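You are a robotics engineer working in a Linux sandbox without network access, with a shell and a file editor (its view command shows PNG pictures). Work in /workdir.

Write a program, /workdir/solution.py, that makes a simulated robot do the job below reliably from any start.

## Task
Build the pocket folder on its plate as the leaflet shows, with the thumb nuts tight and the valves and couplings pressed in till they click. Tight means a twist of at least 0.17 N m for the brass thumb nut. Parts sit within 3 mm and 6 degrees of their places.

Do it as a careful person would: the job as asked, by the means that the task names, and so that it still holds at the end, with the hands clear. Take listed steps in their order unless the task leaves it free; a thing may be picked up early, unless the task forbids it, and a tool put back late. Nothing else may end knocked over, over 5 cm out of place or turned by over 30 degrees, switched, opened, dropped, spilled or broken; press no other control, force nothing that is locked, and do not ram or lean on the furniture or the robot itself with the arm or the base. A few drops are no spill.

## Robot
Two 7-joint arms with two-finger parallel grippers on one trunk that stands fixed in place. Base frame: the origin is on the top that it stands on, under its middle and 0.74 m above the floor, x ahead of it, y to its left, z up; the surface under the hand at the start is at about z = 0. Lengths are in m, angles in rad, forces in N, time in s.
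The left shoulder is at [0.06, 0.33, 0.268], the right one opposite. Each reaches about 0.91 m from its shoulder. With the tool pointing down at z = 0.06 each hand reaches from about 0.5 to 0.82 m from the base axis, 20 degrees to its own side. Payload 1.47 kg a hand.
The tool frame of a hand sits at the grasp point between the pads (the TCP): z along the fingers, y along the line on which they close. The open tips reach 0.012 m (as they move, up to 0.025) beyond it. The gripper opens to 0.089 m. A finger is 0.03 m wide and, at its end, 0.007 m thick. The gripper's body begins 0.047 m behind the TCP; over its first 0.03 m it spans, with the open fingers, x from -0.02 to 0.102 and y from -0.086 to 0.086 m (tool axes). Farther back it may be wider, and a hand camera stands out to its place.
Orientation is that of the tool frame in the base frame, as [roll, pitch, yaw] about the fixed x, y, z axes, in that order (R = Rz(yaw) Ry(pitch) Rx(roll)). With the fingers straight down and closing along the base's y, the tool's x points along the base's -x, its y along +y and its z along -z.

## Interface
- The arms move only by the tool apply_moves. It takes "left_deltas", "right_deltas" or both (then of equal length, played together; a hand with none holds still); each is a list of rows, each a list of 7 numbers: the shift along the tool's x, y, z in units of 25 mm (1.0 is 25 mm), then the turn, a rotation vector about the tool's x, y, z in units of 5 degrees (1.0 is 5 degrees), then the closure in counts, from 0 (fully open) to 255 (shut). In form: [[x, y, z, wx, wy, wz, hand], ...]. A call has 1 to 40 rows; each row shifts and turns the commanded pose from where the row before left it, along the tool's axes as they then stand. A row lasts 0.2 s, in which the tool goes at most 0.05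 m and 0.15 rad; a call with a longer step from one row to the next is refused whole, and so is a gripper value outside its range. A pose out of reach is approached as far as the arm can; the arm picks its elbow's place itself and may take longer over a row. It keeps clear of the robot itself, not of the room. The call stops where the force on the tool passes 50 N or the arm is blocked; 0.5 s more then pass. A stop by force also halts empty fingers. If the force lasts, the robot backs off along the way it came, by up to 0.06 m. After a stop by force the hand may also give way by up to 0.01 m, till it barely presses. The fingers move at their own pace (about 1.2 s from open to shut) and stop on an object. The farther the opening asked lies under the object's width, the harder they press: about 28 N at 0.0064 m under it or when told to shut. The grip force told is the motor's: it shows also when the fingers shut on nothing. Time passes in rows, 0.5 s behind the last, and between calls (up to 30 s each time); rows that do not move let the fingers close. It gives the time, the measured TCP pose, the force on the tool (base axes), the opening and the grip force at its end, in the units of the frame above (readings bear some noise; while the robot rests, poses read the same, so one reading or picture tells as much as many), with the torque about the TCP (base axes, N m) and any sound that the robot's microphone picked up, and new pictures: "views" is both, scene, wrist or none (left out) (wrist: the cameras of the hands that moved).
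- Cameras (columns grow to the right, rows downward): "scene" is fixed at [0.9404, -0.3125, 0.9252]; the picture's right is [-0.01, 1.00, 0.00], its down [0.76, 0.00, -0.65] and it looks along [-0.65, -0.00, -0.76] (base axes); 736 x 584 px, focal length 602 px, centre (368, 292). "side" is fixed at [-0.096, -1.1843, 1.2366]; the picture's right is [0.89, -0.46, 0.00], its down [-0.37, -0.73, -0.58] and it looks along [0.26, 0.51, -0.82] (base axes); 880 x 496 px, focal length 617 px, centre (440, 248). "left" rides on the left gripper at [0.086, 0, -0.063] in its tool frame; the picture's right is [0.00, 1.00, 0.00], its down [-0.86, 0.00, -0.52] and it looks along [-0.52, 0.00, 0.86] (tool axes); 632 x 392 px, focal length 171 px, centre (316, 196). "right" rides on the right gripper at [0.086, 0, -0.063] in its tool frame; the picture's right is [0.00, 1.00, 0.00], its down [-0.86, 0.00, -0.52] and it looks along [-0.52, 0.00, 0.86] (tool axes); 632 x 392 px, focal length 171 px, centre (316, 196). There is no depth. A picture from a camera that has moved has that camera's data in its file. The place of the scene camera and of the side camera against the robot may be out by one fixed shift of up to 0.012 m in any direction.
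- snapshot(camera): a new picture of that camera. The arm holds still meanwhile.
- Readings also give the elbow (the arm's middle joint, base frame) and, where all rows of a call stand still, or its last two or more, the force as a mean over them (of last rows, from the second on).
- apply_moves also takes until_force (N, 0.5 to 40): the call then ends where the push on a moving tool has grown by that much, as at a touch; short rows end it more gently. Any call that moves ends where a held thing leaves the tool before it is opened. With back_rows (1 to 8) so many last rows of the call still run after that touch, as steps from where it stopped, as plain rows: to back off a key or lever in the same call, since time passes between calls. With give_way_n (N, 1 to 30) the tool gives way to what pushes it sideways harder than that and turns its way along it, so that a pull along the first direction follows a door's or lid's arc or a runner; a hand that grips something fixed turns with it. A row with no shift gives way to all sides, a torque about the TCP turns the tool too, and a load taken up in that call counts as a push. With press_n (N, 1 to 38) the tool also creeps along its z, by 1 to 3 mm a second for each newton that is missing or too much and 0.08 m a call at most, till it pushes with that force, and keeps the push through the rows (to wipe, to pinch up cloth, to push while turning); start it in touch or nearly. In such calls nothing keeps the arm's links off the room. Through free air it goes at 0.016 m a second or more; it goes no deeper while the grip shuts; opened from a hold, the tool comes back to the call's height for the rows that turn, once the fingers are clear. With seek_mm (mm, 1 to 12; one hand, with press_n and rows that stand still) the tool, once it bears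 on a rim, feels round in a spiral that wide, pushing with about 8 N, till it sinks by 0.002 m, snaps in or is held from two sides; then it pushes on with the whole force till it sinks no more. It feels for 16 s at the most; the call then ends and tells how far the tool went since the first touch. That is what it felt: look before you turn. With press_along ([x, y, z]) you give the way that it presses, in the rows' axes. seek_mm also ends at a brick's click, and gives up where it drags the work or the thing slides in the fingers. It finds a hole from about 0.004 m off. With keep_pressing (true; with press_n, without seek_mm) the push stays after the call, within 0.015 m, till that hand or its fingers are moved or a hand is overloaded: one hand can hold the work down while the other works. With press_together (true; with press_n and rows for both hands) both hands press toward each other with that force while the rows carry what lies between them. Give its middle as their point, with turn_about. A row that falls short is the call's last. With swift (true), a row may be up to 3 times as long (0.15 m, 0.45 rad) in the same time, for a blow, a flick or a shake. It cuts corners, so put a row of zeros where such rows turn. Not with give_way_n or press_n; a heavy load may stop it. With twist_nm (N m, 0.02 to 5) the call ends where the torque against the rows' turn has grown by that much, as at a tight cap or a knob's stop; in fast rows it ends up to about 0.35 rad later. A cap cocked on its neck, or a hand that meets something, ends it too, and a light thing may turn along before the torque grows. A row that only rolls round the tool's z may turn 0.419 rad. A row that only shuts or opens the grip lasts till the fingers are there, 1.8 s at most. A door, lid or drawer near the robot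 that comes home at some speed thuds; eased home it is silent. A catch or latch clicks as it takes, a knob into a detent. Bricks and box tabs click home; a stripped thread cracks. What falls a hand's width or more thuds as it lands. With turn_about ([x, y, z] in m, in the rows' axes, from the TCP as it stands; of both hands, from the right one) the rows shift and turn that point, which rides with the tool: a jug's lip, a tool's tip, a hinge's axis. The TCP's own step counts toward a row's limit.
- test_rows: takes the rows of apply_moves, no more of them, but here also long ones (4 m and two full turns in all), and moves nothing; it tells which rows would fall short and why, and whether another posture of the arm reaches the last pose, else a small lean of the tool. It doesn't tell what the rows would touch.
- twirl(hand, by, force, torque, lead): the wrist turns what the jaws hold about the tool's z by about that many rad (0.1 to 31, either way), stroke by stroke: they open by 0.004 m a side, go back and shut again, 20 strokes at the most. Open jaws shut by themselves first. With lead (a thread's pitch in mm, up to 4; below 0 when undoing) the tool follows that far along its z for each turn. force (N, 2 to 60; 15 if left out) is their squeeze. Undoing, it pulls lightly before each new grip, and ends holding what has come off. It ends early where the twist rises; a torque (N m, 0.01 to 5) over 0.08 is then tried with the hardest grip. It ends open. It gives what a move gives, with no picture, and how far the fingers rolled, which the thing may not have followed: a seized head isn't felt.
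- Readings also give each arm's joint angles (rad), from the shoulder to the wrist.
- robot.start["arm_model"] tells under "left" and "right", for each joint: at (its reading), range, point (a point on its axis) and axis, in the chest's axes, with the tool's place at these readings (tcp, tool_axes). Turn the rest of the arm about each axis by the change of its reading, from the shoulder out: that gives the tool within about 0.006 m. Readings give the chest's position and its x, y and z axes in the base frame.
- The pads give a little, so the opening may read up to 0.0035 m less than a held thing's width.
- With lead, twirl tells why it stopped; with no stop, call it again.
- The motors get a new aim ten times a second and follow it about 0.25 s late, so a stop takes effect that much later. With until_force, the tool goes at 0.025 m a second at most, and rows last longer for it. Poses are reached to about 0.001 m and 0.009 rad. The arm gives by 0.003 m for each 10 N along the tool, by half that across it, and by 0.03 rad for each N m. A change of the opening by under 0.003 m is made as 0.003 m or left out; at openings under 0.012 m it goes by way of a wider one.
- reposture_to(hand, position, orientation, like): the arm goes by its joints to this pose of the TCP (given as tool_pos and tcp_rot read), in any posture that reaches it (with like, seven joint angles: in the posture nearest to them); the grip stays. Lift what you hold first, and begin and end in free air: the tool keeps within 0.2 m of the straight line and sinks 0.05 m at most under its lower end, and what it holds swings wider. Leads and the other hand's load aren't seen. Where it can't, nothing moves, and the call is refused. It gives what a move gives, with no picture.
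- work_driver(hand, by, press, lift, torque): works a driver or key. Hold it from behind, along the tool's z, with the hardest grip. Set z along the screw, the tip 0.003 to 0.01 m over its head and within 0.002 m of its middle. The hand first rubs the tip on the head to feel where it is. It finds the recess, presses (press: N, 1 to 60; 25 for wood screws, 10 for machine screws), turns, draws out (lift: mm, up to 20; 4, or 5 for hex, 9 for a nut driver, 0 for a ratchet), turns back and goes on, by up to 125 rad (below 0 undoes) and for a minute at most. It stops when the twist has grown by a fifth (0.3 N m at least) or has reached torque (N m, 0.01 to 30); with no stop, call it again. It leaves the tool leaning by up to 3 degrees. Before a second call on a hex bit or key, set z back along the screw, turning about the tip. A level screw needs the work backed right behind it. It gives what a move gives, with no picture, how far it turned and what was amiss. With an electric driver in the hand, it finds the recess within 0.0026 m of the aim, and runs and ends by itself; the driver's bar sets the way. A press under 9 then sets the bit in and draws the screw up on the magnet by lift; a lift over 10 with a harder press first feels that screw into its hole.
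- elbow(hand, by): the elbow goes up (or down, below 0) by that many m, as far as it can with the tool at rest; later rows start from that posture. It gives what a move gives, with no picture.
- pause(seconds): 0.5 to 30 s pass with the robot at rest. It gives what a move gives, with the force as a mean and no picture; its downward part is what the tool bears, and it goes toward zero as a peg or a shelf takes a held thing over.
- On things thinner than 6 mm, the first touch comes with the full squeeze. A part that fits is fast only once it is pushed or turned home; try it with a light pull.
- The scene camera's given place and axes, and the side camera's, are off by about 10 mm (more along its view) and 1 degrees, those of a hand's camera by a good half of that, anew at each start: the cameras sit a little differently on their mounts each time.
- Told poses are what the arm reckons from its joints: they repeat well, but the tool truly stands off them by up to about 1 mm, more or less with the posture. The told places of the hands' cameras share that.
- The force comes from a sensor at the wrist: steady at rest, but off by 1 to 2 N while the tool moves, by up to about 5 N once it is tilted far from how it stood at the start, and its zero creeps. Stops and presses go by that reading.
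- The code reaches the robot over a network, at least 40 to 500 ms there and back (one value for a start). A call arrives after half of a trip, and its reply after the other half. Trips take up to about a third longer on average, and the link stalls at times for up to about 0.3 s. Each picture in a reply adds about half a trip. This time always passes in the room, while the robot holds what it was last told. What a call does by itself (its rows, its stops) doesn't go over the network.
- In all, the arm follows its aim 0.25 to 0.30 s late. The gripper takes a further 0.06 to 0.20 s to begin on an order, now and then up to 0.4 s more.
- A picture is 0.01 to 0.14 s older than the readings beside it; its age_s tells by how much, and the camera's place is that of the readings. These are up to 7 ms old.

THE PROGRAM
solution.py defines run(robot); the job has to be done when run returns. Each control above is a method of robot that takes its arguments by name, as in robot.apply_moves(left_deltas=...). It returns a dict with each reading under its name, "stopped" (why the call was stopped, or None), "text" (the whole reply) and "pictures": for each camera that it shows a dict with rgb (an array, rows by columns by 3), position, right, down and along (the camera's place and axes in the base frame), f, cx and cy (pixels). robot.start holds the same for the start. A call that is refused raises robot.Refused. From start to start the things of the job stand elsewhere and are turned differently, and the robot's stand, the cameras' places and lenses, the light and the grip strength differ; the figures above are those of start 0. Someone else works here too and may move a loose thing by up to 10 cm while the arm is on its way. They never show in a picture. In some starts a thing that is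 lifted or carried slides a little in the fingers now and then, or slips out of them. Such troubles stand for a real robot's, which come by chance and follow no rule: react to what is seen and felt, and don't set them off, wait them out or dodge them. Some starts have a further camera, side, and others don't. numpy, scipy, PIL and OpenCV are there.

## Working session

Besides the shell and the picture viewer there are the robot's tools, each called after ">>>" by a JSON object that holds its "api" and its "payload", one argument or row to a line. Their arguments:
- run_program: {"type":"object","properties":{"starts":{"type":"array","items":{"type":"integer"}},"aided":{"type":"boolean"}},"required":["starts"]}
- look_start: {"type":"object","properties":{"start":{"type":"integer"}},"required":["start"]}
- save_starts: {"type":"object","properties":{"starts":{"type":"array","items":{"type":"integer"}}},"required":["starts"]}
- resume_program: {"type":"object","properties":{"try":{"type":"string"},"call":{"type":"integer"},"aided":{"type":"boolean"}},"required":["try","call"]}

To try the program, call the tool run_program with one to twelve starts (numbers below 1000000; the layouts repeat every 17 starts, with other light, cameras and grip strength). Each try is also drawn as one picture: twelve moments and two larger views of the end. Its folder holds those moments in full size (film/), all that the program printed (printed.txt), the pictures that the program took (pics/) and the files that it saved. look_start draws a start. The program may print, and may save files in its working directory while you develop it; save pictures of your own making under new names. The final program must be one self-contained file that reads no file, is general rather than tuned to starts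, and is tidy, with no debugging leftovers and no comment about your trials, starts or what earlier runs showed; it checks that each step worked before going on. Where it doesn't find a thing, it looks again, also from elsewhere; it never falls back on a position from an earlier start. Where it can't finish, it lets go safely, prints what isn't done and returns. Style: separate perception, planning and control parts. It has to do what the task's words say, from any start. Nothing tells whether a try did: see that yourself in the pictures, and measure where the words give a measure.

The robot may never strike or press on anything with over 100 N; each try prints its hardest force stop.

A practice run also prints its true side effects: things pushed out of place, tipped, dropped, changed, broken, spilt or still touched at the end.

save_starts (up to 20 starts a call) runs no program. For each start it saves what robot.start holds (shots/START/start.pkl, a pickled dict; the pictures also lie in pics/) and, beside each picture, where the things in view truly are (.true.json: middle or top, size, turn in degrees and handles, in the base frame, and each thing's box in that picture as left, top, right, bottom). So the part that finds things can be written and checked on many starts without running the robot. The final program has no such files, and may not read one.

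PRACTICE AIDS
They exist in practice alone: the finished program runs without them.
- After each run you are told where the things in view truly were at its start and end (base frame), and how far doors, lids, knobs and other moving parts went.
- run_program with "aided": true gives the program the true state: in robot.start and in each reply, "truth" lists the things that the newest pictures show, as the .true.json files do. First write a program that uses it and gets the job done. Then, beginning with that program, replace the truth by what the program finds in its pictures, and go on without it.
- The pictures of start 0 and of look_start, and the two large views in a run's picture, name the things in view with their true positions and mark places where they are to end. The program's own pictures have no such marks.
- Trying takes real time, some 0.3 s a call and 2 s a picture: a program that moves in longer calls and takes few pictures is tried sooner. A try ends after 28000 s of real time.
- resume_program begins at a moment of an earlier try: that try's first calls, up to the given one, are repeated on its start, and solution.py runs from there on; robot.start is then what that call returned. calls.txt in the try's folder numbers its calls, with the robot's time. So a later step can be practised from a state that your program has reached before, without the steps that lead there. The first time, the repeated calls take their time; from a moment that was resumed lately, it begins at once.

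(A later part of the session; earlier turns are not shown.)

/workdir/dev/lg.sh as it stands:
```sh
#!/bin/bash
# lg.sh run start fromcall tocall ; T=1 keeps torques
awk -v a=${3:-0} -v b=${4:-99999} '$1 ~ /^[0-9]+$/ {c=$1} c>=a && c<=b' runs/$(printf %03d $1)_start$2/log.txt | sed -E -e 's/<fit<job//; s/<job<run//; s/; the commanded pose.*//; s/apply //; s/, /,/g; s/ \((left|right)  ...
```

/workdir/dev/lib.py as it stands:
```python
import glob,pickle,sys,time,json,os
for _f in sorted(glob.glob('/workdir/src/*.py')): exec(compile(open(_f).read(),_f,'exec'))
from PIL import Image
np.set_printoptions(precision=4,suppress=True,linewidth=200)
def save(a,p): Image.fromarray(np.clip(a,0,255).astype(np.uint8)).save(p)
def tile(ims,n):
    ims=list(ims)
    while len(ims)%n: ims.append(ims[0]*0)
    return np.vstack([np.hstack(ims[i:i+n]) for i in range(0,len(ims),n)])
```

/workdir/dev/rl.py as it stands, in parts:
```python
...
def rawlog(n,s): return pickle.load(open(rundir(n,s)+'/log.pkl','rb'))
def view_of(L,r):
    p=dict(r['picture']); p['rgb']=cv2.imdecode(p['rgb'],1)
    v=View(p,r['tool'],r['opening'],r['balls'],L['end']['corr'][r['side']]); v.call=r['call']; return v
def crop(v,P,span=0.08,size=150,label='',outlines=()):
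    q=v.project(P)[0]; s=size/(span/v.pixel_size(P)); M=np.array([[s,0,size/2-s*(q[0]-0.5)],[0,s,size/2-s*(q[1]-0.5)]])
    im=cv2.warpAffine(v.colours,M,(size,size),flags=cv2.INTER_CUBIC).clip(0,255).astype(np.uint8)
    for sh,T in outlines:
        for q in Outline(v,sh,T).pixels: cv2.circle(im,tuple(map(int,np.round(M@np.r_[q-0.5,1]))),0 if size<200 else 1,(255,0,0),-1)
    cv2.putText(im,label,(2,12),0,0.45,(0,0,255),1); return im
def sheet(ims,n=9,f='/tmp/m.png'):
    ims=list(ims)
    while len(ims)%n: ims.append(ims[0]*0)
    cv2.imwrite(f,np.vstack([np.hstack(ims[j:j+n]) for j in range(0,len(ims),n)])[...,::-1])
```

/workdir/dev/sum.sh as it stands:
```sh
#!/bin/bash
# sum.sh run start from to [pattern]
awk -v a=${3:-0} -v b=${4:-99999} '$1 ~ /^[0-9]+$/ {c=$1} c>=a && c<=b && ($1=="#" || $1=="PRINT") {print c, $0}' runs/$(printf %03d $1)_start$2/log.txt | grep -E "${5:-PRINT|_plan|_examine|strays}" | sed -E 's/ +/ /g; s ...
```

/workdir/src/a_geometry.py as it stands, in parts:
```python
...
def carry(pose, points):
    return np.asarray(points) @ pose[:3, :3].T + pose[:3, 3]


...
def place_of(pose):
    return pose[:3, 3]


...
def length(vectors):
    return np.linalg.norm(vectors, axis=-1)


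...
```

```bash
cd /workdir; cat src/b_models.py | sed -n 1,370p
```

```text
# =============================================================================
# Models
# =============================================================================

FULL_OPENING = 88.8 * MM
PAD_HALF = 15 * MM
FINGER_BOXES, VISIBLE_BOXES = 4, 8


def pointing(yaw, tilt=0.0):
    """The tool with its camera toward the yaw; with no tilt the fingers point straight down."""
    return turn(Z, yaw) @ turn(X, np.pi) @ turn(Y, tilt)


def tip_reach(opening):
    """How far the fingertips reach beyond the TCP; they swing on 55 mm links."""
    return np.sqrt(55 ** 2 - (opening / MM / 2 - 8.95) ** 2) * MM - 30 * MM


@functools.lru_cache(maxsize=None)
def _gripper(opening_mm):
    half, tip = opening_mm / 2, tip_reach(opening_mm * MM) / MM
    shape = Shape()
    for side in (1, -1):
        shape.block(-15, 15, side * half, side * (half + 7), tip - 12, tip)
        shape.block(-15, 15, side * half, side * (half + 14), tip - 40, tip - 12)
    for side in (1, -1):
        shape.block(-18, 18, side * (half + 4), side * (half + 30), -47, tip - 34)
    wide = max(54, half + 45)
    shape.block(-28, 28, -wide, wide, -80, -45)
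    shape.block(-41, 41, -52, 52, -175, -80)
    shape.block(-66, -35, -20, 20, -119, -71)
    shape.block(35, 100, -12, 12, -168, -88)
    shape.block(-18, 18, -18, 18, -18, 18, at=shift((93, 0, -75)) @ turn(Y, -31 * DEG))
    return shape.done()


def gripper(opening):
    """The gripper in its tool frame: the finger boxes come first, the camera comes last."""
    return _gripper(round(opening / MM * 2) / 2)


# The plate's frame has x toward the leaflet and its origin on the table.
PLATE_TOP = 14
POCKET = mirrored([(88, 66), (-20, 60), (-50, 0)])
KNOB_X = 28.3
BAR_OFFSET, CYLINDER_SPAN = 21, 66


def _fold_frames():
    """For each folded edge of the pocket a frame at its middle, with y pointing outward."""
    frames = []
    for a, b in zip(POCKET, POCKET[1:]):
        frames.append(planar(*(a + b) / 2 * MM, heading(a - b), PLATE_TOP * MM))
    return frames


TEMPLATE_SEAT = planar(KNOB_X * MM, 0, 0, PLATE_TOP * MM)
BAR_SEATS = [fold @ shift((0, BAR_OFFSET * MM, 0)) for fold in _fold_frames()]
CYLINDER_SEATS = [seat @ planar(0, CYLINDER_SPAN * MM, -90 * DEG) for seat in BAR_SEATS]
BAR_HOLES = (32, 20, 20, 32)
MANIFOLD_SEAT = planar(124 * MM, 0, -90 * DEG, PLATE_TOP * MM)
NUT_SEAT = shift((0, 0, 30 * MM))
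VALVE_SEAT = shift((33 * MM, 0, 30 * MM))
RED_SEAT, GREEN_SEAT = shift((-20 * MM, 0, 22 * MM)), shift((20 * MM, 0, 22 * MM))


UNDERSIDE = turn(X, np.pi)


def _plate():
    shape = Shape(4).prism(rectangle(-149, 149, -184, 184), 0, PLATE_TOP, rims=(0, 0))
    shape.mark(mirrored([(88.2, 66.25), (-20.2, 60.2), (-50.35, 0)]), PLATE_TOP, 2, painted=True)
    pins = [((64, y), 3, 9) for y in (36, -36)] + [((124, 48), 3, 15), ((124, -48), 4.5, 15)]
    for seat, hole in zip(BAR_SEATS, BAR_HOLES):
        pins += [(carry(seat, (x * MM, 0, 0))[:2] / MM, 3, 9) for x in (hole, -hole)]
    pins += [(place_of(seat)[:2] / MM, 3, 41) for seat in CYLINDER_SEATS]
    for centre, radius, height in pins:
        shape.prism(circle(radius, centre, 8), PLATE_TOP, PLATE_TOP + height, weight=0)
    return shape.done()


def _template():
    shape = Shape(3).prism(POCKET - (KNOB_X, 0), 0, 2, rims=(0, 0))
    shape.lathe([(7, 2), (7, 10)], rims=(0, 0), weight=0.5)
    shape.lathe([(11, 10), (11, 23), (9.5, 24.5)], rims=(0, 0))
    for y in (36, -36):
        shape.mark(circle(3.6, (64 - KNOB_X, y), 12), 2, 0.5)
    return shape.done()


def _bar(half, hole):
    outline = np.array([(4 - half, -17), (half - 4, -17), (half, -8), (half, 11), (-half, 11),
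                        (-half, -8)])
    shape = Shape().prism(outline, 0, 3, rims=(0, 0))
    shape.prism(rectangle(-11, 11, -11, 11), 3, 15, rims=(None, 0.3))
    shape.lathe([(2.9, 15), (2.9, 25.5), (2, 27)], corners=12, rims=(0, 0), weight=0.5)
    for x in (hole, -hole):
        shape.mark(circle(3.6, (x, 0), 16), 3, 0.6).mark(circle(3.6, (x, 0), 16), 0, at=UNDERSIDE)
    return shape.done()


def _cylinder():
    shape = Shape().prism(rounded(-12.8, 42.9, -15, 15, 2), 0, 30, rims=(0, 0.2))
    shape.lathe([(2.5, 43), (2.5, 58)], corners=12, rims=(None, None), weight=0.4,
                at=shift((0, 0, 19.5)) @ turn(Y, 90 * DEG))
    shape.lathe([(8, 16.5), (8, 23.3)], (CYLINDER_SPAN, 0), rims=(0, 0.5), weight=0.6)
    shape.mark(circle(3.6, (CYLINDER_SPAN, 0), 16), 23.3, 0.6)
    shape.mark(circle(3.6, (CYLINDER_SPAN, 0), 16), -16.5, 0.6, at=UNDERSIDE)
    for hole in (circle(3.6, corners=16), circle(3.25, (33, 0), 16)):
        shape.mark(hole, 30).mark(hole, 0, at=UNDERSIDE)
    for side in (1, -1):
        shape.mark(rectangle(-2.5, 32.5, 7 * side, 22 * side), 15, 0.6, at=turn(X, side * 90 * DEG))
    return shape.mark(circle(5.75, (33, 0)), 30).done()


def _nut():
    shape = Shape(2).lathe([(7, 0), (7, 4)], rims=(0.5, 0.5))
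    shape.lathe([(12.5, 4), (12.5, 14)], corners=32, rims=(0, 0.5))
    hole = circle(2.8, corners=16)
    return shape.mark(hole, 14).mark(hole, 0, at=UNDERSIDE).done()


def _valve():
    shape = Shape().lathe([(1.5, -11), (2.4, -9.5)], corners=12, rims=(0, None), weight=0.3)
    shape.lathe([(2.4, -9.5), (2.4, 0)], corners=12, rims=(None, None))
    shape.lathe([(7, 0), (7, 15.7)], rims=(0.5, 0.5))
    return shape.lathe([(5.4, 15.7), (5.4, 24)], rims=(None, 0.3), weight=0.7).done()


def _coupling():
    shape = Shape(1.2).lathe([(8.7, 0), (8.7, 19.8)], corners=24, rims=(0.3, 0.3))
    profile = [(3, -12.2), (3.85, -11.2), (3.85, 0), (4.8, 19.8), (4.8, 25.2), (3.9, 26.3), (4.8, 28),
               (4, 32.4)]
    for i, rims in ((0, (0, None)), (1, (None, None)), (3, (None, 0.5)), (4, (None, 0.5)),
                    (5, (None, None)), (6, (None, 0))):
        shape.lathe(profile[i:i + 2], corners=16, rims=rims)
    return shape.done()


def _manifold():
    shape = Shape(2).prism(rounded(-62, 62, -15, 15, 3), 0, 22, rims=(0, 1), weight=0.6)
    for x, radius in ((-20, 4.4), (20, 4.4), (-48, 3.5), (48, 5)):
        hole = circle(radius, (x, 0), 16)
        shape.mark(hole, 22).mark(hole, 0, at=UNDERSIDE)
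    return shape.mark(circle(12.45, (-20, 0), 32), 22).mark(circle(12.45, (20, 0), 32), 22).done()


def _rack():
    shape = Shape(3).prism(rounded(-76, 76, -39, 39, 3), 0, 16, rims=(0, 0.3))
    for x in (-54.8, -18.3, 18.3, 54.8):
        shape.mark(circle(4.1, (x, 19.8), 12), 16)
    for x in (-25.4, 25.4):
        shape.mark(circle(5.1, (x, -18.8), 12), 16)
    return shape.done()


def _leaflet():
    """The leaflet on its stand: x points away from the plate, the origin is at its foot."""
    page = shift((0, 0, -2)) @ turn(Z, -90 * DEG) @ turn(X, 60 * DEG)
    shape = Shape(8).prism(rectangle(-209, 209, 10, 308), -3, 0, at=page, weight=0.4, rims=(None, 0))
    for picture in ([(-174.5, 261.5), (-105, 244.5), (-125, 205.5), (-195, 223)],
                    [(-131.2, 95.7), (-40.3, 73.8), (-66, 22.2), (-159.7, 44.7)],
                    rectangle(59, 142, 22, 89)):
        shape.mark(np.array(picture), 0, at=page)
    shape.block(5, 200, -205, 205, 0, 6).block(85, 200, -150, 150, 0, 135)
    return shape.done()


def _foot():
    """The flange on which an arm stands, with its plugs."""
    shape = Shape().block(-92, -40, -28, 28, 15, 56)
    for angle in range(0, 180, 30):
        shape.block(-63, 63, -17, 17, 0, 11, at=turn(Z, angle * DEG))
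    return shape.done()


def _mast_foot():
    """The foot of the mast between the arms, with its motor and bracket."""
    shape = Shape().block(-32, 32, -32, 32, 40, 88).block(-110, 71, -24, 24, 88, 108)
    for angle in range(0, 180, 30):
        shape.block(-47, 47, -12.5, 12.5, 0, 40, at=turn(Z, angle * DEG))
    return shape.done()


def _surroundings():
    """Where furniture may stand round the table, in the frame of the plate at its middle."""
    shape = Shape().block(520, 1500, -1500, 1500, -500, 1500)
    for side in (1, -1):
        shape.block(420, 1500, side * 560, side * 1500, -500, 1500)
        shape.block(-900, 1500, side * 780, side * 1500, -500, 220)
    return shape.done()


PLATE, LEAFLET, FOOT, MAST_FOOT = _plate(), _leaflet(), _foot(), _mast_foot()
SURROUNDINGS = _surroundings()


# Where the pads take a thing that lies as usual, in mm: the point between them, the axis along
# which they close, the width there, how far the hold reaches to either side, and how deep below
# the point the tips should go and may go.
Site = namedtuple("Site", "point axis width reach depth deepest cost", defaults=[0])

# Where the pads can take a thing however it lies, in mm: the axis along which they close, the
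# width there, and two corners of the patch midway between the two faces that they meet.
Handle = namedtuple("Handle", "axis width low high")


class Kind:
    """What the things of one kind share.

    tones: the colours that give it away; they show at the core points (mm).
    entry: how far above its seat it first meets a pin or a hole (mm).
    down: its direction that points down as it usually lies on the table.
    ends: other such directions, on which it can be stood on the way to being turned over.
    chance: the evidence that clutter may give for it.
    proof: the evidence that leaves no doubt when it is sought in any pose in close views.
    """

    def __init__(self, name, count, shape, tones, core, sites=(), handles=(), entry=0, down=-Z,
                 ends=(), is_round=False, chance=0.5):
        self.name, self.count, self.shape, self.tones = name, count, shape, tones
        self.core, self.sites, self.handles = np.array(core) * MM, sites, handles
        self.entry, self.down, self.ends = entry * MM, down, list(ends)
        self.is_round, self.chance, self.proof = is_round, chance, 0.18 + 0.8 * chance
        self.anchor = self.core.mean(0)
        self.centre = np.average(shape.boxes.poses[:, :3, 3], 0, shape.boxes.halves.prod(1))
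        self.faces = [-Z, X, Z] if is_round else [-Z, X, Z, -X, Y, -Y]
        self.likely_faces = [face for face in self.faces if np.ptp(shape.corners @ face) < 32 * MM]

    def resting(self, down):
        """The pose in which it touches the table with a direction down and its anchor at the origin."""
        pose = turn_onto(down, -Z)
        x, y, _ = carry(pose, self.anchor)
        return shift((-x, -y, -carry(pose, self.shape.corners)[:, 2].min())) @ pose

    def rests(self, down):
        """The poses in which it rests so; a round thing on its side may be spun anyhow."""
        spun = np.arange(0, 360, 30 if self.is_round and abs(down[2]) < 0.5 else 360) * DEG
        return [self.resting(down) @ turn(Z, angle) for angle in spun]

    def slants(self):
        """The directions that may point down when it leans on something."""
        if self.is_round:
            return [turn(Y, -angle)[:3, :3] @ -Z for angle in np.arange(0, 181, 22.5) * DEG]
        steps = itertools.product((0, 0.45, -0.45, 1, -1), repeat=3)
        return [unit(step) for step in steps if np.abs(step).max() == 1 and np.abs(step).min() < 1
                and np.abs(step).sum() < 2.1]


def _row(start, end):
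    return np.linspace(start, end, 6)


def _ring(radius, x, z):
    return np.c_[circle(radius, (x, 0), 6), np.full(6, z)]


def _all_round(height, *sizes):
    return [Site((0, 0, height), (x, y, 0), *sizes) for x, y in circle(1, corners=12)[:6]]


def _diameters(width, bottom, top):
    return [Handle((x, y, 0), width, (0, 0, bottom), (0, 0, top)) for x, y in circle(1, corners=12)[:6]]


def _bar_kind(name, half, hole):
    sites = [Site((0, 0, 10), Y, 22, 11, 5, 5.3), Site((0, 0, 10), X, 22, 11, 5, 5.3, 0.3)]
    handles = [Handle(X, 22, (0, -11, 3), (0, 11, 15)), Handle(Y, 22, (-11, 0, 3), (11, 0, 15)),
               Handle(Y, 28, (4 - half, -3, 0), (half - 4, -3, 3))]
    return Kind(name, 2, _bar(half, hole), ["dark"], _row((6 - half, -7, 5), (half - 6, -7, 5)),
                sites, handles, entry=9, ends=[Y])


class PlugKind(Kind):
    """A part that lies on its side and is pushed into its hole stem first.

    On the shoulder of its body stands a narrower neck.  Sizes are given in mm.
    """

    def __init__(self, name, count, shape, tone, radius, shoulder, neck, stem):
        least, most = shape.corners[:, 2].min() / MM, shape.corners[:, 2].max() / MM
        sites = [Site((0, 0, shoulder / 2), Y, 2 * radius, shoulder / 2, radius - 1.5, radius - 1.5),
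                 Site((0, 0, (least + most) / 2), Z, most - least, 2, 5, 5, 3)]
        core = _row((-0.57 * radius, 0, 0.25 * shoulder), (-0.57 * radius, 0, 0.75 * shoulder))
        handles = _diameters(2 * radius, 0, shoulder) + _diameters(neck, shoulder + 1, shoulder + 8.2) \
            + _diameters(stem, least + 1.5, -1) \
            + [Handle(Z, most - least, (-0.8, -0.8, (least + most) / 2), (0.8, 0.8, (least + most) / 2))]
        super().__init__(name, count, shape, [tone], core, sites, handles, -least, X, is_round=True,
                         chance=0.3)
        self.shoulder, self.neck = shoulder * MM, neck * MM


RACK = Kind("rack", 1, _rack(), ["wood"], _row((-60, 0, 16), (60, 0, 16)))
TEMPLATE = Kind("template", 1, _template(), ["dark"], _ring(5, 0, 19),
                _all_round(17, 22, 2, 8, 12), _diameters(22, 10, 23), entry=9)
LONG_BAR, SHORT_BAR = _bar_kind("long bar", 48, 32), _bar_kind("short bar", 28, 20)
CYLINDER = Kind("cylinder", 4, _cylinder(), ["blue"], _row((-7, 0, 22), (37, 0, 22)),
                [Site((17, 0, 20), Y, 30, 22, 9, 15)],
                [Handle(Y, 30, (-11, 0, 0), (41, 0, 30)), Handle(Z, 30, (-12, -14, 15), (42, 14, 15))]
                + [Handle(X, 55.7, (15.05, 7.5 * side, 16), (15.05, 13 * side, 30)) for side in (1, -1)],
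                entry=41, ends=[-X])
NUT = Kind("thumb nut", 4, _nut(), ["brass", "light"], _ring(8, 0, 12),
           _all_round(9, 23.5, 2, 5.5, 7), _diameters(23.5, 4, 14) + [Handle(Z, 14, (-5, -5, 7), (5, 5, 7))],
           entry=11, ends=[X], is_round=True)
VALVE = PlugKind("valve", 4, _valve(), "light", 7, 15.7, 10.8, 4.8)
MANIFOLD = Kind("manifold", 1, _manifold(), ["red"], _ring(8.5, -20, 22),
                [Site((0, 0, 13), Y, 30, 25, 7, 9)],
                [Handle(Y, 30, (-59, 0, 0), (59, 0, 22)), Handle(Z, 22, (-61, -14, 11), (61, 14, 11))],
                entry=15, ends=[X, -X])
COUPLINGS = [PlugKind(f"{tone} coupling", 1, _coupling(), tone, 8.7, 19.8, 9.4, 7.7)
             for tone in ("red", "green")]
RED_COUPLING, GREEN_COUPLING = COUPLINGS
PLUGS = [VALVE] + COUPLINGS
KINDS = [RACK, TEMPLATE, LONG_BAR, SHORT_BAR, CYLINDER, NUT, MANIFOLD] + PLUGS


class Body:
    """A shape at a pose."""

    def __init__(self, shape, pose):
        self.shape, self.pose = shape, pose

    @property
    def middle(self):
        return carry(self.pose, self.shape.middle)

    @property
    def boxes(self):
        return self.shape.boxes.at(self.pose)

    @property
    def floor(self):
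        return carry(self.pose, self.shape.corners)[:, 2].min()

    @property
    def top(self):
        return carry(self.pose, self.shape.corners)[:, 2].max()

    def hides(self, eye, points, grown=0.0):
        back = inverse(self.pose)
        return self.shape.hides(carry(back, eye), carry(back, points), grown)


class Thing(Body):
    """A part, with the evidence and pixel size of its best view and the support of all views."""

    def __init__(self, kind, pose, evidence=0.0, pixel=np.inf, support=0.0):
        super().__init__(kind.shape, pose)
        self.kind, self.evidence, self.pixel, self.support = kind, evidence, pixel, support
        self.inspected = pixel < 0.75 * MM

    @property
    def anchor(self):
        return carry(self.pose, self.kind.anchor)

    @property
    def down(self):
        return -self.pose[2, :3]

    @property
    def lean(self):
        """How far it is turned out of the way in which it usually lies."""
        return angle_between(self.down, self.kind.down)

    @property
    def lies_as_usual(self):
        return self.lean < 3 * DEG and self.floor < 3 * MM
```

```bash
cd /workdir; T=1 W=210 dev/lg.sh 42 125 1955 2002
```

```text
1955 snap left _go_to<_take<fit view 314
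 # confirm True ev 0.63 sup 303 [0.3158 0.6378 0.0085]
1956 3709s l reach<_take<fit [281.2 698.7 59.2] F [1.1,-0.2,-1.1] T [-0.09,-0.03,-0.15] w 0.0295
1957 3713s l reach<_take<fit [305.9 654.5 27.4] F [1.2,0.3,-1.1] T [-0.11,-0.03,-0.18] w 0.0295
1958 3714s l set_opening<shut_on<squeeze [305.8 654.5 27.4] F [1.3,0.0,-0.9] T [-0.08,-0.01,-0.18] w 0.0176
1959 3716s l reach<_take<fit [280.5 698.5 59.5] F [1.3,-0.1,-1.2] T [-0.06,-0.01,-0.18] w 0.0176
1960 3718s l lift<_take<fit [280.9 699.5 112.4] F [1.1,-0.1,-1.3] T [-0.08,-0.04,-0.17] w 0.0176
1961 3720s l repos travel<arrive<_bring [454.3 432. 129.1] F [0.1,-0.3,0.5] T [0.09,-0.04,0.02] w 0.0176 q [-1.59,0.618,1.492,2.166,-0.635,1.258,-2.019]
1962 3722s l repos travel<arrive<_bring [429.2 319.5 126.9] F [0.6,0.3,-1.0] T [-0.05,-0.05,-0.02] w 0.0176 q [-2.145,0.817,1.948,2.854,-1.621,0.593,-1.993]
1963 3723s l reach<arrive<_bring [429.4 320. 110.6] F [0.4,0.4,-0.8] T [-0.07,-0.06,-0.03] w 0.0176
1964 snap left _line_up<fit view 315
 # measure_in_hand ev 0.65 (was 0.51) moved [-0.4 0.5 -0.7 0.1 -0.1 -0.1]
 # measure_seated ev 0.66 [-0.7 0.8 0.1 0. -0. 0.5]
1965 3725s l reach<_line_up [430.3 320.1 81.9] F [0.3,0.5,-0.7] T [-0.08,-0.09,-0.05] w 0.0176
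1966 3726s l reach<_find_hole [430.1 319.9 80.9] F [0.5,0.5,-0.6] T [-0.09,-0.06,-0.04] w 0.0176
1967 3729s l touch<_lower<_find_hole [431. 319.7 64.9] F [0.2,-0.1,-0.1] T [-0.05,-0.09,-0.03] w 0.0176 stopped in row 9: touch
 # _lower height 0.1 off [ 0.6 -0.4 0.1 -0.2 -0.2 -0.3]
 # _find_hole True off [ 0.6 -0.4 0.1 -0.2 -0.2 -0.3]
1968 3730s l push<_plug_in [431.2 319.9 64.8] F [-0.2,0.4,2.3] T [-0.02,-0.11,-0.01] w 0.0176
1969 3731s l push<_plug_in [431.2 319.8 64.7] F [-0.4,0.5,7.3] T [-0.01,-0.17,0.0] w 0.0176
1970 3733s l push<_plug_in [431.2 319.8 64.6] F [-2.0,2.3,10.4] T [0.08,-0.18,-0.01] w 0.0176
1971 3734s l push<_plug_in [431.3 319.8 64.6] F [-1.4,2.4,14.9] T [-0.02,-0.3,0.02] w 0.0176
1972 3735s l push<_plug_in [431.3 319.9 64.5] F [1.0,0.3,16.0] T [-0.02,-0.38,0.03] w 0.0176
1973 3736s l push<_plug_in [431.4 320.1 63.8] F [1.8,0.1,19.3] T [-0.03,-0.42,-0.02] w 0.0176
1974 3738s l push<_plug_in [431.2 320.2 63.5] F [-2.6,0.9,1.0] T [-0.07,0.01,-0.06] w 0.0176
 # push False height -2.8
1975 3739s l set_opening<let_go<_leave [431.8 320.5 63.8] F [-1.0,1.4,0.8] T [-0.08,0.01,-0.09] w 0.0248
1976 3741s l _leave<_plug_in [431.5 320.1 108.5] F [0.5,0.4,-0.6] T [-0.08,-0.06,-0.04] w 0.0248
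1977 3742s l lift<_plug_in [431.7 320.3 114.5] F [0.6,0.3,-0.7] T [-0.07,-0.04,-0.03] w 0.0248
1978 3743s l set_opening<_press_home<_plug_in [431.7 320.4 114.4] F [0.7,0.4,-0.5] T [-0.08,-0.03,-0.03] w 0.032
1979 3745s l repos travel<arrive<_press_home [456.6 312.1 127.2] F [0.4,0.0,0.4] T [0.0,0.0,0.01] w 0.032 q [-1.84,0.408,1.925,2.512,-0.684,0.792,-1.676]
1980 3746s l repos travel<arrive<_press_home [449.2 320.8 125.4] F [0.3,-0.2,0.3] T [0.06,0.01,0.02] w 0.032 q [-1.819,0.379,1.859,2.463,-0.489,0.853,-1.7]
1981 3748s l reach<arrive<_press_home [449.2 320.9 125.3] F [0.1,-0.3,0.5] T [0.08,-0.02,0.02] w 0.032
1982 3750s l reach<_press_home<_plug_in [449.5 321.1 88.1] F [0.1,-0.3,0.5] T [0.07,-0.05,0.02] w 0.032
1983 3752s l set_opening<shut_on<_press_home [449.5 321.1 88.1] F [-0.1,-0.4,0.7] T [0.09,-0.03,0.03] w 0.0097
1984 3754s l push<_press_home<_plug_in [450.2 320.9 87.9] F [-2.4,-0.5,6.5] T [0.1,-0.02,0.03] w 0.0097
1985 3755s l push<_press_home<_plug_in [450.1 320.9 87.9] F [-0.5,0.0,7.9] T [0.09,-0.01,0.02] w 0.0097
1986 3756s l push<_press_home<_plug_in [450.1 320.9 87.9] F [-1.7,0.4,13.6] T [0.11,0.04,0.03] w 0.0097
1987 3757s l push<_press_home<_plug_in [450.1 320.9 87.9] F [-1.3,-1.5,15.4] T [0.08,-0.06,0.03] w 0.0097
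1988 3758s l push<_press_home<_plug_in [450.1 320.9 87.9] F [-2.5,-0.9,21.3] T [0.07,0.02,0.03] w 0.0097
1989 3760s l push<_press_home<_plug_in [450.2 320.9 87.9] F [0.9,-0.7,21.2] T [0.07,-0.06,0.02] w 0.0097
1990 3761s l push<_press_home<_plug_in [450.1 320.8 87.9] F [-1.4,0.1,27.7] T [0.06,-0.02,0.03] w 0.0097
1991 3762s l push<_press_home<_plug_in [450.2 320.8 87.8] F [2.5,-0.2,27.8] T [0.07,-0.09,0.0] w 0.0097
1992 3764s l push<_press_home<_plug_in [450.1 320.8 87.8] F [2.9,-0.1,30.1] T [0.05,-0.07,0.01] w 0.0097
1993 3765s l push<_press_home<_plug_in [450.1 320.9 87.5] F [1.8,-1.3,34.8] T [0.0,-0.07,0.02] w 0.0097
1994 3766s l push<_press_home<_plug_in [446.9 321.1 80.9] F [7.1,-2.2,19.6] T [0.0,-0.14,0.06] w 0.0101
1995 3767s l push<_press_home<_plug_in [447.4 320.9 80.7] F [-3.4,-0.3,29.8] T [0.06,0.03,0.05] w 0.0101
1996 3768s l push<_press_home<_plug_in [447.8 320.8 80.6] F [-11.2,1.3,37.9] T [0.08,0.19,0.03] w 0.0101
1997 3770s l push<_press_home<_plug_in [449.5 320.9 80.6] F [-1.4,-0.3,5.3] T [0.07,0.0,0.02] w 0.0101 stopped in row 2: the force on the tool passed its limit at 64 N (the readings are from after the stop)
 # push False height -1.2
1998 3771s l set_opening<_press_home<_plug_in [449.4 320.9 80.5] F [0.3,-0.4,0.4] T [0.08,-0.01,0.02] w 0.032
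1999 3773s l _press_home<_plug_in [449.1 320.5 125.3] F [0.3,-0.3,0.5] T [0.07,0.0,0.02] w 0.032
 # search True lacks []
 # _plan RELAY down [ 1. -0. -0.] green coupling left c1.0 tilt0 op12 at [ 0.437 -0.126 0.009] cpu 5.2
2000 3779s l set_opening<_go_to<_take [448.9 320.8 124.9] F [0.2,-0.1,0.3] T [0.06,-0.03,0.02] w 0.0292
2001 3782s l repos travel<arrive<_go_to [ 437. -126.1 111.9] F [0.3,-0.3,0.7] T [0.07,-0.01,0.01] w 0.0292 q [0.7,0.538,0.216,1.663,-0.133,0.958,-0.946]
2002 3784s l reach<arrive<_go_to [ 436.2 -125.7 71.3] F [0.4,-0.2,0.7] T [0.05,0.0,0.02] w 0.0292
```

```bash
cd /workdir; cat dev/rl.py; cat dev/hooks.py; grep -n "heard" runs/042_start125/log.txt | cut -c1-220 | head -20
```

```text
# loads run logs
exec(open('/workdir/dev/data.py').read())
KN={k.name:k for k in KINDS}
def rundir(n,s=None): return sorted(glob.glob('/workdir/runs/%03d_start%s'%(n,'*' if s is None else s)))[0]
def runlog(d):
    L=pickle.load(open(d+'/log.pkl','rb')); V=[]
    for r in L['views']:
        if r['picture']['rgb'].ndim<3: r['picture']['rgb']=cv2.imdecode(r['picture']['rgb'],1)
        v=View(r['picture'],r['tool'],r['opening'],r['balls'],L['end']['corr'][r['side']]); v.__dict__.update(side=r['side'],tag=r['tag'],call=r['call'],held=r['held'],state=r['state'],truth=r.get('truth'),joints=r.get('joints')); V.append(v)
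    return L,V
def scene_of(L,st):
    arms={s:Linkage(s,L['start']) for s in SIDES}; sc=Scene([a.shoulder for a in arms.values()])
    sc.plate=Body(PLATE,st['plate']); sc.leaflet=Body(LEAFLET,st['leaflet'])
    sc.loose=[Thing(KN[n],*r) for n,*r in st['loose']]; sc.fitted=[Thing(KN[n],T) for n,T in st['fitted']]; sc.ground=list(st['ground'])
    for t in sc.loose: t.inspected=True
    return sc,arms
import json
def picview(d,n,opening=0.042):
    f=glob.glob('%s/pics/%03d_*.png'%(d,n))[0]; p=json.load(open(f[:-3]+'json')); p['rgb']=cv2.imread(f)[...,::-1].copy()
    mount=frame(np.column_stack([[0,1,0],[-0.857,0,-0.515],[-0.515,0,0.857]]),[0.086,0,-0.063])
    tool=camera_pose(p)@inverse(mount)
    return View(p,tool,opening,MAST_BALLS,np.eye(4))
def rawlog(n,s): return pickle.load(open(rundir(n,s)+'/log.pkl','rb'))
def view_of(L,r):
    p=dict(r['picture']); p['rgb']=cv2.imdecode(p['rgb'],1)
    v=View(p,r['tool'],r['opening'],r['balls'],L['end']['corr'][r['side']]); v.call=r['call']; return v
def crop(v,P,span=0.08,size=150,label='',outlines=()):
    q=v.project(P)[0]; s=size/(span/v.pixel_size(P)); M=np.array([[s,0,size/2-s*(q[0]-0.5)],[0,s,size/2-s*(q[1]-0.5)]])
    im=cv2.warpAffine(v.colours,M,(size,size),flags=cv2.INTER_CUBIC).clip(0,255).astype(np.uint8)
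    for sh,T in outlines:
        for q in Outline(v,sh,T).pixels: cv2.circle(im,tuple(map(int,np.round(M@np.r_[q-0.5,1]))),0 if size<200 else 1,(255,0,0),-1)
    cv2.putText(im,label,(2,12),0,0.45,(0,0,255),1); return im
def sheet(ims,n=9,f='/tmp/m.png'):
    ims=list(ims)
    while len(ims)%n: ims.append(ims[0]*0)
    cv2.imwrite(f,np.vstack([np.hstack(ims[j:j+n]) for j in range(0,len(ims),n)])[...,::-1])
# development only: logs calls and views
exec(open('/workdir/dev/lib.py').read())
import traceback,inspect,shutil
LOG=dict(views=[],marks=[]); CALLS=[int(os.environ.get('CALL0',0))]; T0=time.time(); OUT=open('log.txt','w',buffering=1)
shutil.copytree('/workdir/src','src_used',dirs_exist_ok=True)
_print=print
def note(*a): _print(*a,file=OUT)
def print(*a,**k): _print('[%d]'%CALLS[0],*a,**k); note('PRINT',*a)
def who():
    f=sys._getframe(2); names=[]
    while f and len(names)<3:
        n=f.f_code.co_name
        if f.f_code.co_filename.startswith('/workdir/src') and not n.startswith(('_play','_note','<','move','_follow','go_by','picture','view','action')): names.append(n)
        f=f.f_back
    return '<'.join(names)
class Proxy:
    def __init__(s,r): s._r=r; s.start=r.start; s.Refused=r.Refused
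    def __getattr__(s,n):
        f=getattr(s._r,n)
        def g(**k):
            CALLS[0]+=1
            try: o=f(**k)
            except s.Refused as e: CALLS[0]-=1; note(CALLS[0],'REFUSED',n,who(),str(e)[:30],np.round(k.get('position',0),3),np.round(k.get('like',0),2)); LOG.setdefault('refused',[]).append((k,RIGS[-1].postures,RIGS[-1].hands[k.get('hand','left')].opening)); raise
            side=k.get('hand') or k.get('camera') or ('left' if 'left_deltas' in k else 'right')
            if 'truth' in o and o['truth']: LOG['truth']=o['truth']
            if n=='test_rows': return o
            if n=='snapshot': note(CALLS[0],'snap',side,who(),'view',len(LOG['views'])); return o
            extra=[l for l in o['text'].split('\n') if not l.startswith(('left_','right_','chest','clock','stops so far','hardest press')) and 'joints allow' not in l]
            note('%d %.0fs %s %s %s'%(CALLS[0],o['clock'],side[0],n[:5],who()),np.round(np.array(o[side+'_tool_pos'])*1000,1),'F',o[side+'_contact_force'],'T',o[side+'_torque'],'w',o[side+'_grip_width'],*[e[:200] for e in extra],*(['q',o[side+'_joint angles']] if n[:5]=='repos' or 'roll' in who() else []))
            LOG['clock']=o['clock']
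            return o
        return g
_view=Rig.view; _init=View.__init__
def init(s,picture,tool,opening,balls,correction):
    _init(s,picture,tool,opening,balls,correction); p=dict(picture); p['rgb']=cv2.imencode('.png',picture['rgb'])[1]; s.raw=dict(call=CALLS[0],picture=p,tool=tool,opening=opening,balls=balls)
View.__init__=init
def view(s,hand):
    v=_view(s,hand); v.raw.update(side=hand.side,tag=who(),held=hand.held and (hand.held.kind.name,hand.held.pose.copy()),state=state(s),truth=LOG.get('truth'),joints=s.postures); LOG['views'].append(v.raw); return v
Rig.view=view
def state(rig):
    sc=rig.scene; return dict(plate=sc.plate and sc.plate.pose,leaflet=sc.leaflet and sc.leaflet.pose,loose=[(t.kind.name,t.pose,t.evidence,t.pixel,t.support) for t in sc.loose],fitted=[(t.kind.name,t.pose) for t in sc.fitted],corr={k:h.correction for k,h in rig.hands.items()},ground=np.array(sc.ground))
RIGS=[]; _rinit=Rig.__init__
def rinit(s,robot): _rinit(s,robot); RIGS.append(s)
Rig.__init__=rinit
def spy(owner,name,show):
    f=owner[name] if isinstance(owner,dict) else inspect.getattr_static(owner,name); static=isinstance(f,staticmethod); f=f.__func__ if static else f
    def g(*a,**k):
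        t=time.process_time(); r=f(*a,**k)
        try: note('   #',name,show(r,*a),*(['cpu %.1f'%(time.process_time()-t)] if time.process_time()-t>1 else []))
        except Exception as e: note('   # spy',name,repr(e))
        return r
    if isinstance(owner,dict): owner[name]=g
    else: setattr(owner,name,staticmethod(g) if static else g)
def six(a,b): return np.round(untwist(inverse(a)@b)/[MM,MM,MM,DEG,DEG,DEG],1)
def tdesc(p): return 'None' if not p else '%s %s c%.1f tilt%.0f op%.0f at %s'%(p.thing.kind.name,p.station.side,p.cost,np.degrees(np.arcsin(p.station.approach.pose[2,0])),(p.station.approach.opening-(p.grip.width if hasattr(p,'grip') else 0))/MM,np.round(p.thing.middle,3))
exec(open('/workdir/dev/spies.py').read())
def dump(robot):
    sys.stdout.flush()
    LOG['start']={k:v for k,v in robot.start.items() if k!='pictures'}; LOG['end']=state(RIGS[-1]); LOG['mount']={k:h.mount for k,h in RIGS[-1].hands.items()}
    pickle.dump(LOG,open('log.pkl','wb')); print('fitted %d, clock %.0f cpu %.0f real %.0f views %d'%(len(LOG['end']['fitted']),LOG.get('clock',0),time.process_time(),time.time()-T0,len(LOG['views'])))
def logged(job):
    def run(robot):
        try: job(Proxy(robot))
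        except Exception: print(traceback.format_exc()[-400:])
        finally: dump(robot)
    return run
def devjob(order):
    def job(robot):
        rig=Rig(robot); f=Fitter(rig); rig.find_fixtures(); rig.search(KINDS,rig.scene.plate.middle); done={}
        for name,kind,base,seat in order:
            try:
                if base is None or base in done:
                    done[name]=f.fit(kind,done[base] if base else rig.scene.plate,seat)
                    if kind is NUT: f.tighten(done[name])
            except (Setback,Hopeless) as e:
                print('STOP',name,e); f.clear_hands()
        for h in rig.hands.values(): rig.park(h)
    return logged(job)
ORDER=[('t',TEMPLATE,None,TEMPLATE_SEAT)]+[('b%d'%i,k,None,BAR_SEATS[i]) for k,i in ((LONG_BAR,0),(LONG_BAR,3),(SHORT_BAR,1),(SHORT_BAR,2))]+[('c%d'%i,CYLINDER,None,s) for i,s in enumerate(CYLINDER_SEATS)]+[('n%d'%i,NUT,None,s@NUT_SEAT) for i,s in enumerate(CYLINDER_SEATS)]+[('v%d'%i,VALVE,'c%d'%i,VALVE_SEAT) for i in range(4)]+[('m',MANIFOLD,None,MANIFOLD_SEAT),('r',RED_COUPLING,'m',RED_SEAT),('g',GREEN_COUPLING,'m',GREEN_SEAT)]
def only(*names): return devjob([o for o in ORDER if o[0] in names])
KN={k.name:k for k in KINDS}
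def resumed(folder,call,body):
    """Rebuilds the rig as it was at a call of an earlier try, then runs body(rig,fitter)."""
    CALLS[0]=call
    def job(robot):
        L=pickle.load(open('/workdir/runs/%s/log.pkl'%folder,'rb')); st=[v['state'] for v in L['views'] if v['call']<=call][-1]; held=[v['held'] for v in L['views'] if v['call']<=call][-1]
        start={**L['start'],**robot.start}; start['arm_model']=L['start']['arm_model']; start['pictures']={}
        for s in SIDES:
            c=frame(Rotation.from_euler('xyz',start[s+'_tcp_rot']).as_matrix(),start[s+'_tool_pos'])@L['mount'][s]
            start['pictures'][s]=dict(right=c[:3,0],down=c[:3,1],along=c[:3,2],position=c[:3,3])
        robot.start=start; rig=Rig(robot); sc=rig.scene
        sc.plate=Body(PLATE,st['plate']); rig.planner.choose_parking(); rig.planner.floor=PARTS_HEIGHT; sc.leaflet=Body(LEAFLET,st['leaflet'])
        sc.loose=[Thing(KN[n],*r) for n,*r in st['loose']]; sc.fitted=[Thing(KN[n],T) for n,T in st['fitted']]; sc.ground=list(st['ground'])
        for s,h in rig.hands.items(): h.correction=st['corr'][s]
        rig.active=max(SIDES,key=lambda s:np.abs(rig.postures[s]-rig.planner.parked[s]).max()); h=rig.hands[rig.active]
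        if held and start[h.side+'_gripper_force']>8 and h.opening>0.005: h.held=Thing(KN[held[0]],held[1]); h.held_width=h.opening; h.asked=h.opening-h.SQUEEZE
        body(rig,Fitter(rig))
    return logged(job)
1787:1495 2905s l apply push<_plug_in<_install [373.2 407.8  70.1] F [3.5, 0.3, 14.7] T [0.36, 0.02, -0.17] w 0.014 heard: snap
1844:1538 2978s l apply push<_plug_in<_install [259.5 344.7  70.3] F [-0.2, -3.0, 10.9] T [0.15, 0.04, -0.02] w 0.0137 heard: snap
2047:1703 3265s r apply push<_press_home<_plug_in [240.9 246.8  84.2] F [2.5, 4.9, 17.7] T [-0.1, 0.07, 0.01] w 0.0108 heard: snap
2245:1867 3540s l apply push<_press_home<_plug_in [355.5 183.5  86.5] F [0.1, -0.3, 14.5] T [0.09, -0.06, 0.02] w 0.0108 heard: snap
```

```bash
cd /workdir; T=1 W=200 dev/lg.sh 42 125 2025 2080 | grep -v repos | sed -e 's/<_plug_in//' | tail -50
```

```text
2025 snap left _go_to<_take<fit view 320
 # confirm True ev 0.63 sup 304 [0.3248 0.6419 0.0087]
2026 3822s l reach<_take<fit [289.9 702.9 59.4] F [1.2,-0.1,-0.6] T [-0.04,0.01,-0.17] w 0.0295
2027 3825s l reach<_take<fit [314.7 658.7 28. ] F [1.2,-0.1,-1.0] T [-0.06,-0.02,-0.16] w 0.0295
2028 3827s l set_opening<shut_on<squeeze [314.7 658.8 28. ] F [1.0,-0.2,-0.8] T [-0.06,-0.03,-0.16] w 0.0176
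2029 3829s l reach<_take<fit [289.8 703. 59.5] F [1.3,-0.1,-1.3] T [-0.08,-0.02,-0.17] w 0.0176
2030 3830s l lift<_take<fit [289.3 703.3 112.7] F [1.0,-0.1,-1.6] T [-0.12,-0.06,-0.15] w 0.0176
2033 3838s l reach<arrive<_bring [431.4 280.7 111.1] F [0.4,0.4,-0.5] T [-0.06,-0.05,-0.05] w 0.0176
2034 snap left _line_up<fit view 321
 # measure_in_hand ev 0.65 (was 0.61) moved [-0.3 0.2 -0.4 0.1 -0.1 -0. ]
 # measure_seated ev 0.62 [ 0.4 -0.5 -0.1 0. -0. -0.3]
2035 3839s l reach<_line_up [430.3 280.2 82.2] F [0.1,0.3,-0.6] T [-0.06,-0.1,-0.04] w 0.0176
2036 3840s l reach<_find_hole [430.2 280.1 81.3] F [0.3,0.1,-0.6] T [-0.03,-0.07,-0.01] w 0.0176
2037 3843s l touch<_lower<_find_hole [430.5 280.7 65.2] F [-0.1,0.5,0.5] T [-0.05,-0.09,-0.03] w 0.0176 stopped in row 9: touch
 # _lower height -0.1 off [ 0.5 0.9 -0.1 0.2 -0.1 -0. ]
 # _find_hole True off [ 0.5 0.9 -0.1 0.2 -0.1 -0. ]
2038 3844s l push [430.6 280.8 65.1] F [-0.1,0.4,2.3] T [-0.05,-0.13,-0.01] w 0.0176
2039 3846s l push [430.8 280.7 65. ] F [-2.1,1.5,7.5] T [-0.05,-0.17,0.01] w 0.0176
2040 3847s l push [430.8 280.7 65. ] F [-1.2,1.5,9.4] T [0.01,-0.24,-0.03] w 0.0176
2041 3848s l push [430.8 280.7 65. ] F [0.1,-0.3,13.4] T [-0.03,-0.31,-0.01] w 0.0176
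2042 3849s l push [430.9 280.8 65.1] F [1.6,-0.5,15.1] T [-0.09,-0.38,-0.01] w 0.0176
2043 3850s l push [430.9 280.6 64.8] F [-0.3,0.3,20.2] T [-0.06,-0.44,-0.03] w 0.0176
2044 3852s l push [430.7 281. 64. ] F [2.3,-1.6,19.9] T [-0.09,-0.42,-0.06] w 0.0176
2045 3853s l push [431.1 281.4 64. ] F [0.5,-2.5,-0.2] T [-0.12,-0.05,-0.07] w 0.0176
 # push False height -2.9
2046 3854s l set_opening<let_go<_leave [431.1 282.4 63.8] F [0.3,0.4,-0.2] T [-0.07,-0.06,-0.04] w 0.0248
2047 3855s l _leave [431.1 281.5 108.4] F [0.6,0.1,-0.4] T [-0.04,-0.05,-0.02] w 0.0248
2048 3857s l lift [431.2 281.8 115. ] F [0.5,0.2,-0.5] T [-0.04,-0.05,-0.04] w 0.0248
2049 3858s l set_opening<_press_home [431.2 281.8 114.9] F [0.5,0.3,-0.5] T [-0.05,-0.06,-0.04] w 0.032
2054 3866s l reach<arrive<_press_home [449.8 281.2 125.8] F [0.1,0.0,0.6] T [0.03,-0.05,0.01] w 0.032
2055 3868s l reach<_press_home [449.8 280.8 87.6] F [0.2,-0.2,0.8] T [0.05,-0.04,0.02] w 0.032
2056 3870s l set_opening<shut_on<_press_home [449.8 280.8 87.5] F [0.2,-0.2,0.9] T [0.05,-0.03,0.03] w 0.0097
2057 3871s l push<_press_home [450.3 280.8 87.6] F [-3.7,0.0,7.9] T [0.07,0.04,0.02] w 0.0097
2058 3873s l push<_press_home [450.3 280.8 87.6] F [-3.9,0.0,10.2] T [0.09,0.03,0.03] w 0.0097
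2059 3874s l push<_press_home [450. 280.8 87.6] F [-3.2,0.7,14.7] T [0.09,0.01,0.03] w 0.0097
2060 3875s l push<_press_home [449.8 280.8 87.5] F [-3.2,1.2,16.7] T [0.06,-0.02,0.04] w 0.0097
2061 3876s l push<_press_home [449.7 281. 87.4] F [-4.1,0.1,22.3] T [0.06,0.07,0.01] w 0.0097
2062 3878s l push<_press_home [449.7 281. 87.4] F [-0.5,-0.2,22.6] T [0.06,-0.05,0.04] w 0.0097
2063 3879s l push<_press_home [449.7 280.8 87.3] F [0.2,0.1,26.7] T [0.08,-0.05,0.04] w 0.0097
2064 3880s l push<_press_home [449.6 281. 87.3] F [2.9,0.7,26.6] T [0.05,-0.12,0.05] w 0.0097
2065 3881s l push<_press_home [449.6 280.9 87.3] F [3.4,0.7,29.0] T [0.06,-0.13,0.01] w 0.0097
2066 3882s l push<_press_home [446.7 280.5 82.1] F [6.1,-2.7,20.4] T [0.0,-0.21,0.02] w 0.0101
2067 3884s l push<_press_home [446.5 280.7 81.1] F [-1.2,-3.6,26.3] T [0.0,0.01,0.0] w 0.0101
2068 3885s l push<_press_home [446.7 280.5 80.9] F [-10.4,-2.3,37.8] T [-0.03,0.16,0.03] w 0.0101
2069 3886s l push<_press_home [447.6 280.6 80.9] F [0.4,-0.2,0.8] T [0.05,-0.01,0.02] w 0.0101 stopped in row 2: the force on the tool passed its limit at 50 N (the readings are from after th
 # push False height -0.8
2070 3887s l set_opening<_press_home [447.5 280.5 80.5] F [0.3,0.0,0.8] T [0.02,-0.02,0.02] w 0.032
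2071 3889s l _press_home [449.4 280.4 125.1] F [0.1,-0.1,0.7] T [0.03,-0.05,0.01] w 0.032
PRINT fitted 20,clock 3894 cpu 429 real 3682 views 322
```

```bash
cd /workdir; cat runs/042_start125/printed.txt | cut -c1-150; ls runs/042_start125; W=150 dev/sum.sh 42 125 1867 1960 "PRINT|_plan|_examine|stands|seated|in_hand|_lower"; grep -h "_lower height\|push True\|push False" runs/041_start11[1-4]/log.txt | tail -24
```

```text
[311] cylinder: INJ [0.25 0.23]
[342] cylinder: it has been laid down and must be looked at anew
[371] cylinder: it has been laid down and must be looked at anew
[513] thumb nut: INJ [0.34 0.32]
[1182] thumb nut: INJ [0.34 0.27]
[1412] valve: INJ [0.4  0.27]
[1574] valve: INJ [0.32 0.35]
[1611] valve: it lies otherwise than it seemed
[1748] valve: INJ [0.26 0.24]
[1885] manifold: INJ [0.33 0.34]
[2073] fitted 20, clock 3894 cpu 429 real 3682 views 322
calls.txt
film
film.png
log.pkl
log.txt
pics
printed.txt
solution.py
src_used
1870 _plan manifold left c0.7 tilt-0 op12 at [.314 .817 .011]
1885 PRINT manifold: INJ [.33 .34]
1897 _examine guess [.301 .337 .029] ev .94 -> ev .68 [.302 .337 .028] down [-. .01 -1.] floor 17.2 cpu 5.9
1897 _plan manifold right c4.4 tilt-30 op7 at [.302 .337 .028]
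1914 measure_in_hand ev .58 (was .55) moved [-.5 .3 .1 . -.4 .2]
1916 _lower height -.0 off [-.5 .5 -. -. .2 -.3]
1920 measure_seated ev .58 [.2 .4 . . -. .1]
1920 measure_seated ev .31 [-1. -.5 -. -. -. .4]
1920 measure_seated ev .20 [.6 -.6 -. . . .6]
1920 measure_seated ev .57 [-.2 -.3 . -. . .1]
1920 stands_at manifold True
1923 _plan RELAY down [1. -. -.] red coupling left c1.4 tilt-0 op12 at [.578 .046 .009] cpu 6.6
1941 measure_in_hand ev .62 (was .51) moved [-1.2 .3 -.1 . .2 -.]
1943 _lower height -.0 off [. -.8 -.9 -.1 -. .1]
1950 _plan red coupling left c6.4 tilt58 op12 at [.315 .638 .009] cpu 1.4
   # _lower height 5.6 off [-1.7  2.4  5.6 -0.4 -0.6  0.1]
   # _lower height 7.7 off [ 0.2 -0.2  7.7 -0.1 -0.1  0.1]
   # push False height -2.4
   # push True height -2.5
   # _lower height 0.2 off [-0.2 -0.1 -0.3 -0.  -0.  -0.2]
   # _lower height 6.8 off [ 0.   0.3  6.8 -0.   0.1 -0.3]
   # push True height -0.7
   # _lower height 0.5 off [-0.5 -0.7  0.1  0.   0.1 -0.1]
   # _lower height 5.9 off [0.1 0.  5.9 0.2 0.1 0.2]
   # push True height -1.0
   # _lower height 0.1 off [-0.1 -0.  -0.1  0.3 -0.1  0. ]
   # _lower height 8.0 off [-0.2  0.   8.  -0.1  0.  -0. ]
   # push False height -1.8
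   # push False height -2.7
   # push True height 2.2
   # _lower height 0.7 off [-0.1  0.1  0.7 -0.1 -0.   0.3]
   # _lower height -0.9 off [ 0.9 -0.3  0.1  0.   0.3 -0.1]
   # _lower height -0.3 off [ 0.3  0.   0.1 -0.3  0.2 -0. ]
   # _lower height 7.4 off [ 0.1 -0.1  7.4 -0.1 -0.1  0.2]
   # push True height -2.6
   # _lower height 8.7 off [ 0.2  0.1  8.7 -0.2  0.1 -0.2]
   # push False height 0.3
   # push False height 1.7
   # push True height 0.1
```

```bash
cd /workdir; cat > /tmp/a.py <<'E'
exec(open('/workdir/dev/rl.py').read())
ims=[]
for n,s in ((42,125),(41,111)):
    L=rawlog(n,s); m=[T for nme,T in L['end']['fitted'] if nme=='manifold'][0]
    for r in L['views'][-14:]:
        if '_line_up' in r['tag'] or 'verify' in r['tag']:
            v=view_of(L,r)
            if length(place_of(r['tool'])[:2]-place_of(m)[:2])<0.08: ims.append(crop(v,carry(m,(0,0,0.022)),0.16,330,'%d %d'%(s,r['call'])))
sheet(ims,4)
E
OMP_NUM_THREADS=1 python /tmp/a.py
```

```text
(no output)
```

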